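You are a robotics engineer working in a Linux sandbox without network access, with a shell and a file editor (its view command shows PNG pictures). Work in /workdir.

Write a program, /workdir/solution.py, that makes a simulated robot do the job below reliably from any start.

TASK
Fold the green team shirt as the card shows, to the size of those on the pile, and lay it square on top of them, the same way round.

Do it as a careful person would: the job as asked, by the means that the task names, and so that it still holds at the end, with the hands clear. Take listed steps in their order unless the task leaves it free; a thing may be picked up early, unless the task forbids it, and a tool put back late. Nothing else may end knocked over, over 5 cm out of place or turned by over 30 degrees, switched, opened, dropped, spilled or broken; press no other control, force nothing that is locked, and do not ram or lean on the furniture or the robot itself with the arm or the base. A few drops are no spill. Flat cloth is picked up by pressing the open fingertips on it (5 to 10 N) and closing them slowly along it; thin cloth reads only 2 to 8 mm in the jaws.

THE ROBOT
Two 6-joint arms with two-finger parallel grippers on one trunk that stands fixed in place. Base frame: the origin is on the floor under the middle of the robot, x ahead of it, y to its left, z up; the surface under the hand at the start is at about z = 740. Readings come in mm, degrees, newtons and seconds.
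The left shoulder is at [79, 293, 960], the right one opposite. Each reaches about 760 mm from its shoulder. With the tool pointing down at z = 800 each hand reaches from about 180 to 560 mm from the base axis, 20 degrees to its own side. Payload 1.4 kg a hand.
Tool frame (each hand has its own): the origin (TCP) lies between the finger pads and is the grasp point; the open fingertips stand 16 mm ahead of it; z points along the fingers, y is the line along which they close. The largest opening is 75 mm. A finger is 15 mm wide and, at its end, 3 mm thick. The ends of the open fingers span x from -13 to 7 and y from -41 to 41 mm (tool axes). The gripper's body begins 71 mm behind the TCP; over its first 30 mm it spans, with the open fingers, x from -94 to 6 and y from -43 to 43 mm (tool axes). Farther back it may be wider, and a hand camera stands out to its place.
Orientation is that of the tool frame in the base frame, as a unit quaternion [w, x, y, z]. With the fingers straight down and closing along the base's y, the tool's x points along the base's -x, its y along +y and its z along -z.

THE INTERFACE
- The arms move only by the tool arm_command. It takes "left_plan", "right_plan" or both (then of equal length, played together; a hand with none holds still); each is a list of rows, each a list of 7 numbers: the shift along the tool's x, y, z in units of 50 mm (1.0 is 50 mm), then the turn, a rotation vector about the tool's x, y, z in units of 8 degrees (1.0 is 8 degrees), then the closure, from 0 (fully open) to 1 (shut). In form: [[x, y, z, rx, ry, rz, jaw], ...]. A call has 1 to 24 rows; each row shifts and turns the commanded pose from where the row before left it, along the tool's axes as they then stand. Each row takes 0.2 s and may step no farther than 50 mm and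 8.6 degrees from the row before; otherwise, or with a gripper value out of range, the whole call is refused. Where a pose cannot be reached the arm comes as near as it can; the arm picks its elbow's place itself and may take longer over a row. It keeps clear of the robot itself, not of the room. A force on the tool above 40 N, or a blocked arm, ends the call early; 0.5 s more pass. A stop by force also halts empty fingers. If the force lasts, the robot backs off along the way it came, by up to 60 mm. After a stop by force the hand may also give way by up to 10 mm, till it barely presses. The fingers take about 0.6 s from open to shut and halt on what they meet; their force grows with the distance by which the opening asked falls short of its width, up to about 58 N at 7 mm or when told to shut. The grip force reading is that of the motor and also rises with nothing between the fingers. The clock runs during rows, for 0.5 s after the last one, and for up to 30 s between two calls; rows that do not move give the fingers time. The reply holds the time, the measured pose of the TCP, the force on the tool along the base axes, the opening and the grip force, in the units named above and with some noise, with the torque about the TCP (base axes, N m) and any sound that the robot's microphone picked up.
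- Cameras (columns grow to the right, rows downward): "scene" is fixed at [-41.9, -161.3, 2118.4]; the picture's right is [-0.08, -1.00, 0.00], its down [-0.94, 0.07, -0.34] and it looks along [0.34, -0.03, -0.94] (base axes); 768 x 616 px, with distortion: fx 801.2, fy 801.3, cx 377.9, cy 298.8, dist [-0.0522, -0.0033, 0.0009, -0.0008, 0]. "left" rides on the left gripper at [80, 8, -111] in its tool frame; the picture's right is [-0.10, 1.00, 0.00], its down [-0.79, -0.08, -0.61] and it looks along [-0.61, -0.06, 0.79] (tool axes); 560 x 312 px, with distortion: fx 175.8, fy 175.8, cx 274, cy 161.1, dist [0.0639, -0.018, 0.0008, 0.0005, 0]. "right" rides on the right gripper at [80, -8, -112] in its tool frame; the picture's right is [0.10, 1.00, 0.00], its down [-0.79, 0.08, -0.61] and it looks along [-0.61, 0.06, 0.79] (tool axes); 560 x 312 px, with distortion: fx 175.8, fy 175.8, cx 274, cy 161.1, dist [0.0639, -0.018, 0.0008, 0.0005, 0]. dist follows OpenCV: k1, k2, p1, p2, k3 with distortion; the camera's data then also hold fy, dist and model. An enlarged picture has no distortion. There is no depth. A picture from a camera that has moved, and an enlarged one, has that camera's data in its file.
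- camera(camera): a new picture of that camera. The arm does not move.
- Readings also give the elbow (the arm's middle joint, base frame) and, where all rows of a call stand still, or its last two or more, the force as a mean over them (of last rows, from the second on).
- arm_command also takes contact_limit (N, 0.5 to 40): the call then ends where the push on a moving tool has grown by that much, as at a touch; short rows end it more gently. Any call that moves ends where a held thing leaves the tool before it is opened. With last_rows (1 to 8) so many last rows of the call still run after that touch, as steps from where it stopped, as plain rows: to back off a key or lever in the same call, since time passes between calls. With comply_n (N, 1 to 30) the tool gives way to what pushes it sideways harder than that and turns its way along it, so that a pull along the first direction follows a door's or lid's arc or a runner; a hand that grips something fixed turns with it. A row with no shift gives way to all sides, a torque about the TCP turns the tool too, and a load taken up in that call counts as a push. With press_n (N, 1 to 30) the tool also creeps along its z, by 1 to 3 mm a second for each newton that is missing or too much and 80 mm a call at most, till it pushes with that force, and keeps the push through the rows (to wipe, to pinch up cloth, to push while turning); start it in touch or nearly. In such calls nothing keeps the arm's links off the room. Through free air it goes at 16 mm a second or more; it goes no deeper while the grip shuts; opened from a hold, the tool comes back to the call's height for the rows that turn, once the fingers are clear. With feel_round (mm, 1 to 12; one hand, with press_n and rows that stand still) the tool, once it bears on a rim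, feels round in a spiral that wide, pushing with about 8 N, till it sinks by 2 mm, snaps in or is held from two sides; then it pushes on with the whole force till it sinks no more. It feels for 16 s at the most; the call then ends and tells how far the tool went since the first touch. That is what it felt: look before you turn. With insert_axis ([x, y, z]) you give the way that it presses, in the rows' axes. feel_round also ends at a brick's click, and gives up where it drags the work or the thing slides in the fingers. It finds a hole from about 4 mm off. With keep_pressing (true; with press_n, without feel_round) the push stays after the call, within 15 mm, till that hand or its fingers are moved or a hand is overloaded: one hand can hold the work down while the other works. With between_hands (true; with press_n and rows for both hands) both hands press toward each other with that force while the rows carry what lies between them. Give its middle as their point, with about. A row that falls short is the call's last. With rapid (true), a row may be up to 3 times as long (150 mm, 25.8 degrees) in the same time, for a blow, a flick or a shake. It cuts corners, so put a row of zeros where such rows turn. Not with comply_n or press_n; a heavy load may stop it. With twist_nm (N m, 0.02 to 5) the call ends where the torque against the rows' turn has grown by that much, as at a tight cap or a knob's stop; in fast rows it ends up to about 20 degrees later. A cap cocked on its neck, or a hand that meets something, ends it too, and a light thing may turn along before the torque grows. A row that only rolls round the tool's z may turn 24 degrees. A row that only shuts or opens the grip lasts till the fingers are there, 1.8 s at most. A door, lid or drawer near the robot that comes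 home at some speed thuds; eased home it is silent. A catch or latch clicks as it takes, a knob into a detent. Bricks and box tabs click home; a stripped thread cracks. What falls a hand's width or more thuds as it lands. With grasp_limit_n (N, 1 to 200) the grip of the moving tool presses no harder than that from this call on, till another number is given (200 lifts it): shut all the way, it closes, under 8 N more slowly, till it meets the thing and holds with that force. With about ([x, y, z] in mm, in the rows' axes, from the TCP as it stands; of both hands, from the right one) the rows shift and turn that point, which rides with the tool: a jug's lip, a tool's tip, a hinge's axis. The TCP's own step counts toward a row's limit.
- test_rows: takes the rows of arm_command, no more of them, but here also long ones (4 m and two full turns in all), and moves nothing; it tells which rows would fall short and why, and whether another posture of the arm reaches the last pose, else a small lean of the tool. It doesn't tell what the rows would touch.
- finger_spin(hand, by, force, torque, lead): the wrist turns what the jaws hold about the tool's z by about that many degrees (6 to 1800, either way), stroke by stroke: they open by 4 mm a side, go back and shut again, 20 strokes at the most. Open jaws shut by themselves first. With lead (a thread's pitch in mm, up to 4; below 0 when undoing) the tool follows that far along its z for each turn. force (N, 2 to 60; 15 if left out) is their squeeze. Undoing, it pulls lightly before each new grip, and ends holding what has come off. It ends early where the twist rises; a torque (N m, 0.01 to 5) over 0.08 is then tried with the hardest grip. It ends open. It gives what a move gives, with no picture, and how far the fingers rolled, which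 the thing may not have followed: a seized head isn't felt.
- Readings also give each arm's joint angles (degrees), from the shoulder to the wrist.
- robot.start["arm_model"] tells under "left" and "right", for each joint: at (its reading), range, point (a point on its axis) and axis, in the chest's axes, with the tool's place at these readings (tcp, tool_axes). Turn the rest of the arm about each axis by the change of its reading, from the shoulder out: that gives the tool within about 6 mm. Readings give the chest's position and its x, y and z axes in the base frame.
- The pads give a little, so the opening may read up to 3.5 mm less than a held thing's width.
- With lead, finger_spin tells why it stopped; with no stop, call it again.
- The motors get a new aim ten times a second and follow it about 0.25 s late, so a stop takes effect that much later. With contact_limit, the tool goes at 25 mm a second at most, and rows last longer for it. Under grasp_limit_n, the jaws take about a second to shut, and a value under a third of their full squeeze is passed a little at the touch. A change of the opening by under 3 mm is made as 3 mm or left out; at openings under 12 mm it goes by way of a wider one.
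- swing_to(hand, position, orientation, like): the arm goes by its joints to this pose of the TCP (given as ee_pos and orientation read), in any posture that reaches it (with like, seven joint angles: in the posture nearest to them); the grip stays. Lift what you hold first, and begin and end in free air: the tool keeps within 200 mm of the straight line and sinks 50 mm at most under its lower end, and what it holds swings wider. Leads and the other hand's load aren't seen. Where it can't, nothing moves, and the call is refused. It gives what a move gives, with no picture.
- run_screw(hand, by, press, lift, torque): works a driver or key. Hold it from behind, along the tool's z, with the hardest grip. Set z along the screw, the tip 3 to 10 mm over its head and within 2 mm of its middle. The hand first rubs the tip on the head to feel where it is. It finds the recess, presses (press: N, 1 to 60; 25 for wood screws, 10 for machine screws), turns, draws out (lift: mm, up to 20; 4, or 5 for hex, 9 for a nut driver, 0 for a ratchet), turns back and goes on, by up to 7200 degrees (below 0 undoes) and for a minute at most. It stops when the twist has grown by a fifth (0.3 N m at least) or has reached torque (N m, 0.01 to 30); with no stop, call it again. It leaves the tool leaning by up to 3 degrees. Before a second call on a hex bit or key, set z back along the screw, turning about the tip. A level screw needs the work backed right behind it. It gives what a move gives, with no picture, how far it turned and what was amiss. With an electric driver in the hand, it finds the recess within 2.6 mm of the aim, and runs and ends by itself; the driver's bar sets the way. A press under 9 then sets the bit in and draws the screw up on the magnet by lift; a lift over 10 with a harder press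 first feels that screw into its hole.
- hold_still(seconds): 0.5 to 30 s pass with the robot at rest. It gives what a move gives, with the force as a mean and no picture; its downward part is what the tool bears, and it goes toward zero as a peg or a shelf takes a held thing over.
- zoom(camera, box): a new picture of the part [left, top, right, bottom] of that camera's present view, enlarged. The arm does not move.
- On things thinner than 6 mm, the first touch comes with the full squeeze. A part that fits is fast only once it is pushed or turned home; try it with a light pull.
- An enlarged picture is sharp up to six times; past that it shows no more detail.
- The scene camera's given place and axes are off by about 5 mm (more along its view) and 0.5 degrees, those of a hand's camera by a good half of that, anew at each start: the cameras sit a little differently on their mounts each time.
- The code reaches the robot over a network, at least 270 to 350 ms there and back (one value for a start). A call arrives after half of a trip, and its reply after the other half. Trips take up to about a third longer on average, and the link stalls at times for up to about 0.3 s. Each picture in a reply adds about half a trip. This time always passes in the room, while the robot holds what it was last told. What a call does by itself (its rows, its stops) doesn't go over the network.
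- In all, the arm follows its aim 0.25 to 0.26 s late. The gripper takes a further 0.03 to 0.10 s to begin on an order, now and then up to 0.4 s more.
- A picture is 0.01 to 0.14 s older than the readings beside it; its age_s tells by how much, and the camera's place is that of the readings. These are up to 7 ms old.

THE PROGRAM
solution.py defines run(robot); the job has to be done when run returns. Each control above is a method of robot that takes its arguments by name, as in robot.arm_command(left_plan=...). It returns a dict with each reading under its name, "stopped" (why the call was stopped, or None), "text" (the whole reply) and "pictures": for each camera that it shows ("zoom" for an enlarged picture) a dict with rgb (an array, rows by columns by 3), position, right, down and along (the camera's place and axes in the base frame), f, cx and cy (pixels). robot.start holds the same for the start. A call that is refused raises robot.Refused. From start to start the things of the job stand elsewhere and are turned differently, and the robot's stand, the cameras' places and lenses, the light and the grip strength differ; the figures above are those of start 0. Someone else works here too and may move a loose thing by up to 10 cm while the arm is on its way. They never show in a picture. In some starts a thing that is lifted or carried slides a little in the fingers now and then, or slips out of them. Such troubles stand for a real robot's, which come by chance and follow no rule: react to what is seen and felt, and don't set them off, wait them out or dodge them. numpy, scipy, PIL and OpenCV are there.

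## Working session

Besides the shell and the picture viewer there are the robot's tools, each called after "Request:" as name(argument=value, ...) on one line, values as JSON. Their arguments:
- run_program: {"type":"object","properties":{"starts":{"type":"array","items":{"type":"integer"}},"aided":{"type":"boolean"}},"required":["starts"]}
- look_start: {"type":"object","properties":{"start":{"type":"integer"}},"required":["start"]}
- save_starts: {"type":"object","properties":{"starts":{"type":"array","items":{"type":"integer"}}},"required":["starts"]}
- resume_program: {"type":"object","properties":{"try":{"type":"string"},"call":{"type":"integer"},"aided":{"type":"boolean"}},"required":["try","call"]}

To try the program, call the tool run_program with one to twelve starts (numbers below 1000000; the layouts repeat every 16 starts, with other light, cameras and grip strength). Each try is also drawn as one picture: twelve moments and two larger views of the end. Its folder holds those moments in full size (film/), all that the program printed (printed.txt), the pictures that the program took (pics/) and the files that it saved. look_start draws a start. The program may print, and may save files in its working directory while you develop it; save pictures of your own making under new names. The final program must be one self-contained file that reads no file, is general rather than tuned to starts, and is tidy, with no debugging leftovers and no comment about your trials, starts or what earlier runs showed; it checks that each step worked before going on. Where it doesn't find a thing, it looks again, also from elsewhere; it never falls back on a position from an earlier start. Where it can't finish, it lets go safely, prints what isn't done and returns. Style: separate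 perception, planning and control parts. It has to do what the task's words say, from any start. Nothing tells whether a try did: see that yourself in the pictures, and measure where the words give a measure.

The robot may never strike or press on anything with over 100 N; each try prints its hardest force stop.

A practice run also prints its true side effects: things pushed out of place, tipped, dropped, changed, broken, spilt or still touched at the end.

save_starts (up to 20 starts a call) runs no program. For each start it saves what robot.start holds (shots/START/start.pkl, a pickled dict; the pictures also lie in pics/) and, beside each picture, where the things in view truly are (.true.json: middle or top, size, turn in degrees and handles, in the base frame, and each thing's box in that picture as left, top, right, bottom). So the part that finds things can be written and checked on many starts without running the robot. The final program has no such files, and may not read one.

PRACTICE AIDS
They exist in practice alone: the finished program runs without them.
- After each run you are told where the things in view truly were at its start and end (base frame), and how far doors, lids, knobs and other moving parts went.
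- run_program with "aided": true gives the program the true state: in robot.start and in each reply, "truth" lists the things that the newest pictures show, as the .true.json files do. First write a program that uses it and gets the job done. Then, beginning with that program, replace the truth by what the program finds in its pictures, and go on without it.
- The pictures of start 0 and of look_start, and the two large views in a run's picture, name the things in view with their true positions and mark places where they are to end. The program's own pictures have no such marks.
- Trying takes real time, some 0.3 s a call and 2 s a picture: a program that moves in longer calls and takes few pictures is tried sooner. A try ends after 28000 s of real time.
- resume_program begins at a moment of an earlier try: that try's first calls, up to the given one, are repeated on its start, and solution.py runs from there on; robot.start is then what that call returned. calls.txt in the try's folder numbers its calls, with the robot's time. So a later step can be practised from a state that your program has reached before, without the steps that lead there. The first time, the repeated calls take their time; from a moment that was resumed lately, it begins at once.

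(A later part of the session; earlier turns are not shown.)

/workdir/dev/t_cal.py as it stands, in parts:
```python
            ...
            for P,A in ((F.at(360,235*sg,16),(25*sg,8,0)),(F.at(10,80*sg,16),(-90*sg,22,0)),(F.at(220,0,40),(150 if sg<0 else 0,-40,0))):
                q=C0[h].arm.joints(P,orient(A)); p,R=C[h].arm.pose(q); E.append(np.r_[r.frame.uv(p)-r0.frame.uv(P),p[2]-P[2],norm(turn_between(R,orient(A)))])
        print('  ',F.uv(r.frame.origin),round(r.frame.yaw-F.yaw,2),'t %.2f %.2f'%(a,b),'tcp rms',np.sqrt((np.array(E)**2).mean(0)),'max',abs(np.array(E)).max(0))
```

```bash
cd /workdir/dev; sed -i 's/p,R=C\[h\].arm.pose(q); E.append/P=C0[h].arm.pose(q)[0]; p,R=C[h].arm.pose(q); E.append/' t_cal.py; python3 t_cal.py | grep -v all
```

```text
   [-4.8 -6.5] 0.51 t 0.23 0.44 tcp rms [2.9 3.5 4.5 0.3] max [4.9 7.4 7.9 0.4]
   [-4.3 -5.2] 0.52 t 0.17 0.39 tcp rms [1.5 3.6 3.2 0.3] max [2.  8.2 4.8 0.5]
   [-5.3 -7.2] 0.73 t 0.17 0.52 tcp rms [1.4 2.4 4.2 0.5] max [2.2 4.9 5.6 0.8]
   [-4.9 -6.4] 0.83 t 0.19 0.37 tcp rms [1.4 2.9 2.8 0.4] max [1.6 5.1 3.7 0.7]
   [-3.9 -1.7] 0.28 t 0.23 0.54 tcp rms [1.4 1.5 1.2 0.2] max [2.5 2.4 1.9 0.2]
   [-5.4 -1.6] 0.06 t 0.17 0.39 tcp rms [1.7 2.7 1.  0.4] max [3.  3.9 1.8 0.5]
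   [-4.7 -1.4] 0.53 t 0.17 0.51 tcp rms [1.3 2.2 1.4 0.5] max [2.3 4.  2.  0.8]
   [-5.3 -2.9] 0.54 t 0.22 0.42 tcp rms [3.2 2.4 3.  0.3] max [7.2 5.4 6.2 0.4]
   [ 5.1 -4.8] -0.07 t 0.16 0.40 tcp rms [1.  1.3 1.1 0.3] max [1.4 1.9 2.7 0.5]
   [ 4.1 -4. ] -0.23 t 0.18 0.48 tcp rms [1.4 1.2 2.4 0.3] max [3.  1.8 3.9 0.5]
   [ 3.6 -3.1] -0.13 t 0.23 0.46 tcp rms [2.5 2.3 2.7 0.4] max [4.1 3.9 4.3 0.6]
   [ 6.4 -5.7] -0.24 t 0.17 0.40 tcp rms [1.  1.5 1.8 0.3] max [1.4 2.6 3.5 0.4]
```

```bash
cd /workdir; ls; ls src dev runs | head -120; cat src/a_geometry.py
```

```text
dev
pics
runs
shots
solution.py
src
start0
dev:
cal.py
cal2.py
crop.py
e1.py
e2.py
e3.py
e4.py
e5.py
e6.py
fitcol.py
fitcol2.py
lay_feas.py
lib0.py
lib1.py
log.txt
mock.py
mont.py
probe_parse.py
t_cal.py
tv.py
util.py

runs:
002_start1
003_start15
003_start2
003_start3
004_start0
004_start1
004_start115
004_start131
004_start147
004_start163
004_start19
004_start35
004_start51
004_start67
004_start83
004_start99
005_start111
005_start127
005_start13
005_start143
005_start159
005_start31
005_start4
005_start47
005_start6
005_start63
005_start79
005_start95
006_start13
006_start15
006_start18
006_start2
006_start29
006_start31
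006_start34
006_start45
006_start47
007_start11
007_start14
007_start19
007_start25
007_start27
007_start3
007_start30
007_start35
007_start43
007_start51
007_start59
007_start9
008_start13
008_start18
008_start2
008_start20
008_start29
008_start34
008_start36
008_start4
008_start45
008_start50
008_start52
008_start61
009_start13
009_start18
009_start2
009_start20
009_start29
009_start34
009_start36
009_start4
009_start45
009_start50
009_start52
009_start61

src:
a_geometry.py
b_perception.py
"""Fold the green team shirt as the card shows and lay it on the pile.

The hands first look at the spread shirt from several sides; its outline tells
where it lies and how far each arm's readings are off. Then the sides go in,
the hem goes up to the collar, the packet is turned round on the table, taken
along its fold by the long edges of the fingers, and laid face up on the pile.

Units are mm, degrees and newtons. A garment's own axes are u (towards the
collar) and v (to the left of that).
"""
from collections import namedtuple

import cv2
import numpy as np
from scipy.spatial.transform import Rotation

# ---------------------------------------------------------------- geometry

TABLE = 740.0
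UP = np.array([0.0, 0.0, 1.0])
SIDE = {"left": 1, "right": -1}
OTHER = {"left": "right", "right": "left"}


class GiveUp(Exception):
    """The job cannot go on; the message says why."""


def dot(a, b):
    return (a * b).sum(-1)


def norm(a):
    return np.linalg.norm(a, axis=-1)


def wrap(angle):
    return (angle + 180) % 360 - 180


def heading(yaw):
    a = np.radians(yaw)
    return np.stack([np.cos(a), np.sin(a), 0 * a], -1)


def bearing(vector):
    return np.degrees(np.arctan2(vector[..., 1], vector[..., 0]))


def stacked(*columns):
    return np.stack(np.broadcast_arrays(*columns), -1).astype(float)


def turned(degrees):
    return Rotation.from_rotvec(np.radians(degrees)).as_matrix()


def turn_between(a, b):
    return np.degrees(Rotation.from_matrix(a.T @ b).as_rotvec())


class Frame:
    """Level axes: u along the given yaw, v to its left, z up from the origin."""

    def __init__(self, origin, yaw, height=TABLE):
        self.origin = np.array([origin[0], origin[1], height], float)
        self.yaw = float(wrap(yaw))
        self.u, self.v = heading(self.yaw), heading(self.yaw + 90)

    def at(self, u, v, z=0.0):
        return self.origin + stacked(u, v, z) @ np.array([self.u, self.v, UP])

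    def uv(self, points):
        offset = np.asarray(points, float)[..., :2] - self.origin[:2]
        return offset @ np.array([self.u[:2], self.v[:2]]).T

    def moved(self, u=0.0, v=0.0, turn=0.0):
        return Frame(self.at(u, v), self.yaw + turn, self.origin[2])

    def __str__(self):
        return "x %.0f, y %.0f, turned %.1f" % (*self.origin[:2], self.yaw)


# -------------------------------------------------------------- kinematics

BASE = {hand: np.array([60.0, 300.0 * s, 960.0]) for hand, s in SIDE.items()}
SHOULDER, UPPER_ARM, FOREARM, WRIST = 20.0, 264.0, 252.2, 74.0
ELBOW_BEND = 0.2402
TOOL = np.array([44.0, 0.0, 166.6])       # the TCP from the wrist, tool axes
STIFFNESS = np.array([80.0, 80.0, 80.0, 10.0, 10.0, 10.0]) * 1000   # N mm/rad
PLATFORM = np.array([[-300.0, -470.0, 788.0], [167.0, 470.0, 862.0]])
HULL = np.array([                         # spheres round the hand: x, y, z, r
    [82, 0, -113, 34], [-85, 35, -85, 17], [-85, -35, -85, 17],
    [0, 35, -80, 17], [0, -35, -80, 17], [-44, 35, -85, 17],
    [-44, -35, -85, 17], [0, 25, 5, 8], [0, -25, 5, 8], [-44, 0, -160, 42],
], float)


def orient(angles):
    """Tool axes for (yaw, lean, roll); at zero the fingers point down.

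    The fingers close across the yaw. Lean swings them forward along it, and
    roll swings them to its left.
    """
    angles = np.asarray(angles, float)
    euler = (angles[..., [0, 2, 1]] * [1, 1, -1]).reshape(-1, 3)
    axes = Rotation.from_euler("ZXY", euler, degrees=True).as_matrix()
    return (axes * [-1, 1, -1]).reshape(angles.shape[:-1] + (3, 3))


def inverse(hand, position, axes):
    """Joint angles for a tool pose, and the room left before full stretch."""
    x, z = axes[..., 0], axes[..., 2]
    wrist = position - axes @ TOOL - BASE[hand]
    swing = bearing(wrist)
    out, across = heading(swing), heading(swing + 90)
    pitch = np.arctan2(dot(z, out), z[..., 2]) % (2 * np.pi)
    link = np.sin(pitch)[..., None] * out + np.cos(pitch)[..., None] * UP
    reach = wrist - WRIST * link - SHOULDER * out
    a, b = UPPER_ARM, FOREARM
    d = np.clip(norm(reach), 30, a + b - 0.1)
    shoulder = (np.arctan2(dot(reach, out), reach[..., 2])
                - np.arccos((a * a + d * d - b * b) / (2 * a * d)))
    elbow = np.pi + ELBOW_BEND - np.arccos((a * a + b * b - d * d) / (2 * a * b))
    unrolled = np.cross(across, link)
    sway = np.arcsin(np.clip(dot(z, across), -1, 1))
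    spin = np.arctan2(dot(x, np.cross(z, unrolled)), dot(x, unrolled))
    rest = np.degrees([shoulder, elbow, pitch - shoulder - elbow, sway, spin])
    return np.stack([swing, *rest], -1), a + b - norm(reach)


def forward(hand, joints):
    """The tool's position and axes at these joint angles."""
    out, across = heading(joints[..., 0]), heading(joints[..., 0] + 90)
    q = np.moveaxis(np.radians(joints), -1, 0)[..., None]

    def along(pitch):
        return np.sin(pitch) * out + np.cos(pitch) * UP

    link = along(q[1] + q[2] + q[3])
    wrist = (BASE[hand] + SHOULDER * out + UPPER_ARM * along(q[1])
             + FOREARM * along(q[1] + q[2] - ELBOW_BEND) + WRIST * link)
    z = np.cos(q[4]) * link + np.sin(q[4]) * across
    unrolled = along(q[1] + q[2] + q[3] + np.pi / 2)
    x = np.cos(q[5]) * unrolled + np.sin(q[5]) * np.cross(z, unrolled)
    axes = np.stack([x, np.cross(z, x), z], -1)
    return wrist + axes @ TOOL, axes


def box_distance(points, box):
    d = np.maximum(box[0] - points, points - box[1])
    return norm(np.maximum(d, 0)) + np.minimum(d.max(-1), 0)


class Arm:
    """One arm, with the errors of its readings and of its camera's place.

    error holds six joint offsets, a shift of the base and one of the camera.
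    """

    spread = np.array([1, 1.5, 1.5, 3, 3, 3, 8, 8, 6, 2.5, 2.5, 2.5], float)

    def __init__(self, hand):
        self.hand = hand
        self.error = np.zeros(12)

    def pose(self, joints, error=None):
        """Where the tool truly is when the motors read these angles."""
        error = self.error if error is None else error
        position, axes = forward(self.hand, joints + error[:6])
        return position + error[6:9], axes

    def joints(self, position, axes):
        """The motor angles that truly bring the tool to this pose."""
        joints, _ = inverse(self.hand, position - self.error[6:9], axes)
        return joints - self.error[:6]

    def margin(self, position, axes):
        """How far a pose keeps from the joints' ends and the robot's body."""
        q, slack = inverse(self.hand, position - self.error[6:9], axes)
        q = q - self.error[:6]
        position, axes = forward(self.hand, q)
        spheres = position[..., None, :] + np.swapaxes(axes @ HULL[:, :3].T, -1, -2)
        radius = HULL[:, 3]
        out, pitch = heading(q[..., 0]), np.radians(q[..., 1:2])
        upper = (np.sin(pitch) * out + np.cos(pitch) * UP)[..., None, :]
        offset = spheres - (BASE[self.hand] + SHOULDER * out)[..., None, :]
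        offset -= np.clip(dot(offset, upper), 0, UPPER_ARM)[..., None] * upper
        foot = spheres - BASE[self.hand]
        foot[..., 2] = np.maximum(foot[..., 2], 0)
        return np.min([
            slack / 1.5, (q[..., 2] - 14) / 2, 175 - q[..., 2], 88 - abs(q[..., 3]),
            88 - abs(q[..., 4]), 118 - abs(q[..., 5]),
            (box_distance(spheres, PLATFORM) - radius).min(-1),
            (norm(offset) - 48 - radius).min(-1),
            (norm(foot) - 50 - radius).min(-1)], 0)

    def pressing(self, joints, point, force):
        """The aim at which the soft joints press a tool point down that hard."""
        position, axes = forward(self.hand, joints + np.eye(7, 6) * 0.1)
        height = (position + axes @ point)[:, 2]
        lever = (height[:6] - height[6]) / np.radians(0.1)
        return joints - np.degrees(force * lever / STIFFNESS)
```

```bash
cd /workdir; cat src/b_perception.py; cat dev/t_cal.py
```

```text
# -------------------------------------------------------------- perception

HALF_SHIRT = [(0, 182), (294, 181), (281, 217), (378, 280), (418, 220),
              (452, 158), (486, 73), (498, 57), (486, 31), (481, 0)]
MAP_CELL = 8.0
MAP_X, MAP_Y = np.meshgrid(np.arange(0, 1000, MAP_CELL),
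                           np.arange(-900, 900, MAP_CELL), indexing="ij")


def mirrored(left, right):
    """A closed outline from its two halves, each given from hem to collar."""
    return np.array(list(left) + [(u, -v) for u, v in right[::-1]], float)


def spread_outline(_size=()):
    return mirrored(HALF_SHIRT, HALF_SHIRT[:-1])


def sample(image, pixels):
    x, y = np.nan_to_num(pixels, nan=-9).astype(np.float32).reshape(-1, 2).T
    return cv2.remap(image, x[None], y[None], cv2.INTER_LINEAR).reshape(pixels.shape[:-1])


class SceneCamera:
    """The fixed camera; error is a shift and a turn of its given place."""

    spread = np.array([6, 6, 8, 0.5, 0.5, 0.5], float)

    def __init__(self):
        self.error = np.zeros(6)

    def stance(self, position, axes):
        return position, axes

    def place(self, stance, error):
        return stance[0] + error[:3], turned(error[3:]) @ stance[1]


class HandCamera:
    """A camera on a gripper; it shares the errors of its arm."""

    spread = Arm.spread

    def __init__(self, arm, tool, picture):
        self.arm, self.error = arm, arm.error
        self.offset = tool[1].T @ (np.asarray(picture["position"]) - tool[0])
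        self.axes = tool[1].T @ picture_axes(picture)

    def stance(self, position, axes):
        tool = axes @ self.axes.T
        return inverse(self.arm.hand, position - tool @ self.offset, tool)[0]

    def place(self, stance, error):
        position, axes = self.arm.pose(stance, error)
        return position + axes @ (self.offset + error[9:]), axes @ self.axes


def picture_axes(picture):
    return np.column_stack([picture[k] for k in ("right", "down", "along")])


class View:
    """One picture: which pixels are cloth or table, and where the two meet."""

    def __init__(self, camera, picture):
        self.camera = camera
        self.stance = camera.stance(np.asarray(picture["position"], float),
                                    picture_axes(picture))
        self.lens = np.array([[picture["f"], 0, picture["cx"]],
                              [0, picture.get("fy", picture["f"]), picture["cy"]],
                              [0, 0, 1]], float)
        self.dist = np.array(picture.get("dist", np.zeros(5)), float)
        self.rgb = cv2.GaussianBlur(picture["rgb"].astype(np.float32), (0, 0), 0.7)
        red, green, blue = cv2.split(self.rgb)
        self.greenness = (green - (red + blue) / 2) / (red + green + blue + 10)
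        self.pale = np.minimum(np.minimum(red, green), blue)
        self.cloth = (self.greenness > 0.11) & (green > 1.15 * red)
        self.table = (self.greenness < 0.045) & (self.pale > 90)
        self.rim, self.beyond_rim = self._find_rim()

    def _find_rim(self):
        """Rays to the cloth's rim against the table, and to a pixel outside."""
        mask = self.cloth.astype(np.uint8)
        contours = cv2.findContours(mask, cv2.RETR_LIST, cv2.CHAIN_APPROX_NONE)[0]
        contours = [c[::3, 0] for c in contours if len(c) > 60]
        if not contours:
            return np.zeros((0, 3)), np.zeros((0, 3))
        pixels = np.concatenate(contours).astype(np.float32)
        soft = cv2.GaussianBlur(mask.astype(np.float32), (0, 0), 1.5)
        normal = -stacked(*[sample(cv2.Sobel(soft, -1, *d), pixels) for d in ((1, 0), (0, 1))])
        normal /= norm(normal)[:, None] + 1e-9
        outside = sample(self.pale, pixels + 4 * normal)
        inside = sample(self.pale, pixels - 3 * normal)
        keep = ((outside > np.maximum(1.8 * inside + 15, 75))
                & (sample(self.greenness, pixels + 4 * normal) < 0.05))
        profile = stacked(*[sample(self.pale, pixels + k * normal)
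                            for k in np.arange(-2, 3.1, 0.5)])
        share = np.clip((profile - inside[:, None]) / (outside - inside + 1e-6)[:, None], 0, 1)
        pixels = (pixels + normal * (3.25 - 0.5 * share.sum(1))[:, None])[keep]
        return self.rays(pixels), self.rays(pixels + normal[keep])

    def rays(self, pixels):
        if len(pixels) == 0:
            return np.zeros((0, 3))
        flat = cv2.undistortPoints(np.asarray(pixels, float)[:, None], self.lens, self.dist)
        return stacked(*flat[:, 0].T, 1)

    def place(self, error=None):
        return self.camera.place(self.stance, self.camera.error if error is None else error)

    def land(self, rays, height, error=None):
        """Where these rays meet a level plane."""
        origin, axes = self.place(error)
        way = rays @ axes.T
        return origin + way * ((height - origin[2]) / np.minimum(way[:, 2:], -1e-3))

    def pixels(self, points):
        origin, axes = self.place()
        local = (points - origin) @ axes
        flat = local[..., :2] / np.where(local[..., 2:] > 1, local[..., 2:], np.nan)
        r2 = dot(flat, flat)
        r2 = np.where(r2 < 3.6, r2, np.nan)
        flat = flat * (1 + self.dist[0] * r2 + self.dist[1] * r2 ** 2)[..., None]
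        return flat * np.diag(self.lens)[:2] + self.lens[:2, 2]

    def hide(self, corners):
        """Leave out whatever shows within the solid that has these corners."""
        corners = np.asarray(corners, float)
        between = np.linspace(corners[:, None], corners[None], 9).reshape(-1, 3)
        pixels = self.pixels(between)
        pixels = pixels[np.isfinite(pixels).all(1)]
        if len(pixels) < 3:
            return
        mask = np.zeros(self.cloth.shape, np.uint8)
        cv2.fillConvexPoly(mask, cv2.convexHull(pixels.astype(np.int32)), 1)
        self.cloth, self.table = self.cloth & (mask == 0), self.table & (mask == 0)
        if len(self.rim):
            origin, axes = self.place()
            keep = sample(mask, self.pixels(origin + 100 * self.rim @ axes.T)) == 0
            self.rim, self.beyond_rim = self.rim[keep], self.beyond_rim[keep]

    def from_above(self, image, points):
        x, y = cv2.split(np.nan_to_num(self.pixels(points), nan=-9).astype(np.float32))
        return cv2.remap(image, x, y, cv2.INTER_LINEAR)


def cloth_map(views, height):
    """A map of the table: 1 where cloth shows, -1 where the bare top does."""
    grid = stacked(MAP_X, MAP_Y, height)
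    votes = [view.from_above(view.cloth.astype(np.float32) - view.table, grid) for view in views]
    return np.clip(np.sum(votes, 0), -1, 1)


def search(seen, outline, yaws, near, radius):
    """The place near a point at which an outline best matches the map.

    Returns its frame and a score, which is 1 for a full and perfect view.
    """
    half = int(norm(outline).max() / MAP_CELL) + 5
    allowed = np.hypot(MAP_X - near[0], MAP_Y - near[1]) <= radius
    best = (None, -np.inf)
    for yaw in yaws:
        corners = Frame((0, 0), yaw).at(*outline.T)[:, [1, 0]] / MAP_CELL + half
        inside = np.zeros((2 * half + 1,) * 2, np.uint8)
        cv2.fillPoly(inside, [np.round(corners * 16).astype(np.int32)], 1, shift=4)
        band = cv2.dilate(inside, np.ones((7, 7), np.uint8)) - inside
        kernel = (inside / inside.sum() - band / band.sum()).astype(np.float32) / 2
        score = cv2.filter2D(seen, -1, kernel, borderType=cv2.BORDER_CONSTANT)
        cell = np.unravel_index(np.where(allowed, score, -9).argmax(), score.shape)
        if score[cell] > best[1]:
            best = Frame((MAP_X[cell], MAP_Y[cell]), yaw), float(score[cell])
    return best


def outline_sides(outline):
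    """The start, the span and the outward normal of each side."""
    span = np.roll(outline, -1, 0) - outline
    return outline, span, stacked(-span[:, 1], span[:, 0]) / (norm(span)[:, None] + 1e-9)


def match_rim(view, frame, outline, height, gate, error=None):
    """Pair rim points with the outline's sides: which points, sides and noise."""
    points = frame.uv(view.land(view.rim, height, error))
    outward = frame.uv(view.land(view.beyond_rim, height, error)) - points
    start, span, normal = outline_sides(outline)
    offset = points[:, None] - start
    share = np.clip(dot(offset, span) / (dot(span, span) + 1e-9), 0, 1)
    distance = norm(offset - share[..., None] * span)
    step = outward @ normal.T
    distance[step < 0.45 * norm(outward)[:, None]] = np.inf
    side = distance.argmin(1)
    index = np.arange(len(side))
    pixel = step[index, side]
    index = index[(distance[index, side] < gate * np.clip(pixel, 1, 2.5)) & (pixel < 7)]
    return index, side[index], np.hypot(pixel[index], 1.5)


Fit = namedtuple("Fit", "frame size doubt support")


def fit_outline(views, frame, shape, size=(), leeway=(), height=TABLE + 2,
                gates=(20, 14, 9, 6, 4, 4), calibrate=False):
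    """Lay an outline, shape(size), on the rims that the views show.

    leeway says how far each size may differ from the given one. With
    calibrate, the cameras' errors are found too. The result also holds the
    doubt that is left in x, y and yaw, and the rim points on each side.
    """
    cameras = list(dict.fromkeys(v.camera for v in views)) if calibrate else []
    own = 3 + len(size)
    ends = np.cumsum([own] + [len(c.error) for c in cameras])
    slot = {c: slice(a, b) for c, a, b in zip(cameras, ends, ends[1:])}
    x = np.concatenate([frame.origin[:2], [frame.yaw], size] + [c.error for c in cameras])
    expected = np.concatenate([x[:own], np.zeros(len(x) - own)])
    spread = np.concatenate([[40, 40, 12], leeway] + [c.spread for c in cameras])

    def error(view, x):
        return x[slot[view.camera]] if calibrate else None

    def misfit(points, sides, x):
        start, _, normal = outline_sides(shape(x[3:own]))
        return dot(Frame(x, x[2]).uv(points) - start[sides], normal[sides])

    for gate in gates:
        stiffness = np.diag(spread ** -2.0)
        pull = (expected - x) / spread ** 2
        outline = shape(x[3:own])
        support = np.zeros(len(outline), int)
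        for view in (v for v in views if len(v.rim)):
            index, sides, noise = match_rim(view, Frame(x, x[2]), outline, height, gate, error(view, x))
            if len(index) < 8:
                continue
            support += np.bincount(sides, minlength=len(outline))
            points = view.land(view.rim[index], height, error(view, x))
            now = misfit(points, sides, x)
            slope = np.zeros((len(index), len(x)))
            for k, nudged in enumerate(x + 0.01 * np.eye(len(x))):
                if k < own:
                    slope[:, k] = (misfit(points, sides, nudged) - now) / 0.01
                elif slot[view.camera].start <= k < slot[view.camera].stop:
                    moved = view.land(view.rim[index], height, error(view, nudged))
                    slope[:, k] = (misfit(moved, sides, x) - now) / 0.01
            weight = min(1, 30 / len(index)) / noise ** 2 / (1 + (now / noise / gate * 3) ** 2)
            stiffness += slope.T @ (slope * weight[:, None])
            pull -= slope.T @ (now * weight)
        x = x + np.linalg.solve(stiffness, pull)
    for camera in cameras:
        camera.error[:] = x[slot[camera]]
    doubt = np.sqrt(np.diag(np.linalg.inv(stiffness)))[:3]
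    return Fit(Frame(x, x[2]), x[3:own], doubt, support)
import pickle,time,json,sys
for f in ('a_geometry','b_perception'): exec(open(f'/workdir/src/{f}.py').read())
np.set_printoptions(precision=1,suppress=True,linewidth=200)
def quatR(q): return Rotation.from_quat([q[1],q[2],q[3],q[0]]).as_matrix()
def shirt_frame(t):
    o=np.array(t['own_corners'])[:,:2]; o=(o[0]+o[1])/2; return Frame(o,bearing(np.array(t['neck'][:2])-o))
def cams(r,pics):
    C={h:HandCamera(Arm(h),(np.array(r[h][h+'_ee_pos']),quatR(r[h][h+'_orientation'])),pics[h]) for h in SIDE}; C['scene']=SceneCamera(); return C
G=(35,28,22,17,13,10,7,5,4,4)
if __name__=='__main__':
  for k in (4,6,13):
    data,sc,t=pickle.load(open(f'/workdir/runs/005_start{k}/calib.pkl','rb')); F=shirt_frame(t[0])
    first={h:[d for d in data if d[0]==h][0] for h in SIDE}
    def build(sel):
        C=cams({h:first[h][1] for h in SIDE},{h:first[h][2] for h in SIDE}); V=[View(C['scene'],sc)]+[View(C[data[i][0]],data[i][2]) for i in sel]
        t0=time.time(); f0,s=search(cloth_map(V,742),spread_outline(),np.arange(-180,180,6),(300,0),450); t1=time.time()
        r=fit_outline(V,f0,spread_outline,gates=G,calibrate=True); return C,r,s,t1-t0,time.time()-t1
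    C0,r0,s,a,b=build(range(44)); print(k,'all',F.uv(r0.frame.origin),round(r0.frame.yaw-F.yaw,2),round(s,2),[C0[h].error for h in SIDE])
    for j in range(4):
        C,r,s,a,b=build(list(range(j*5,j*5+7))+list(range(22+j*5,29+j*5))); E=[]
        for h,sg in SIDE.items():
            for P,A in ((F.at(360,235*sg,16),(25*sg,8,0)),(F.at(10,80*sg,16),(-90*sg,22,0)),(F.at(220,0,40),(150 if sg<0 else 0,-40,0))):
                q=C0[h].arm.joints(P,orient(A)); P=C0[h].arm.pose(q)[0]; p,R=C[h].arm.pose(q); E.append(np.r_[r.frame.uv(p)-r0.frame.uv(P),p[2]-P[2],norm(turn_between(R,orient(A)))])
        print('  ',F.uv(r.frame.origin),round(r.frame.yaw-F.yaw,2),'t %.2f %.2f'%(a,b),'tcp rms',np.sqrt((np.array(E)**2).mean(0)),'max',abs(np.array(E)).max(0))
```

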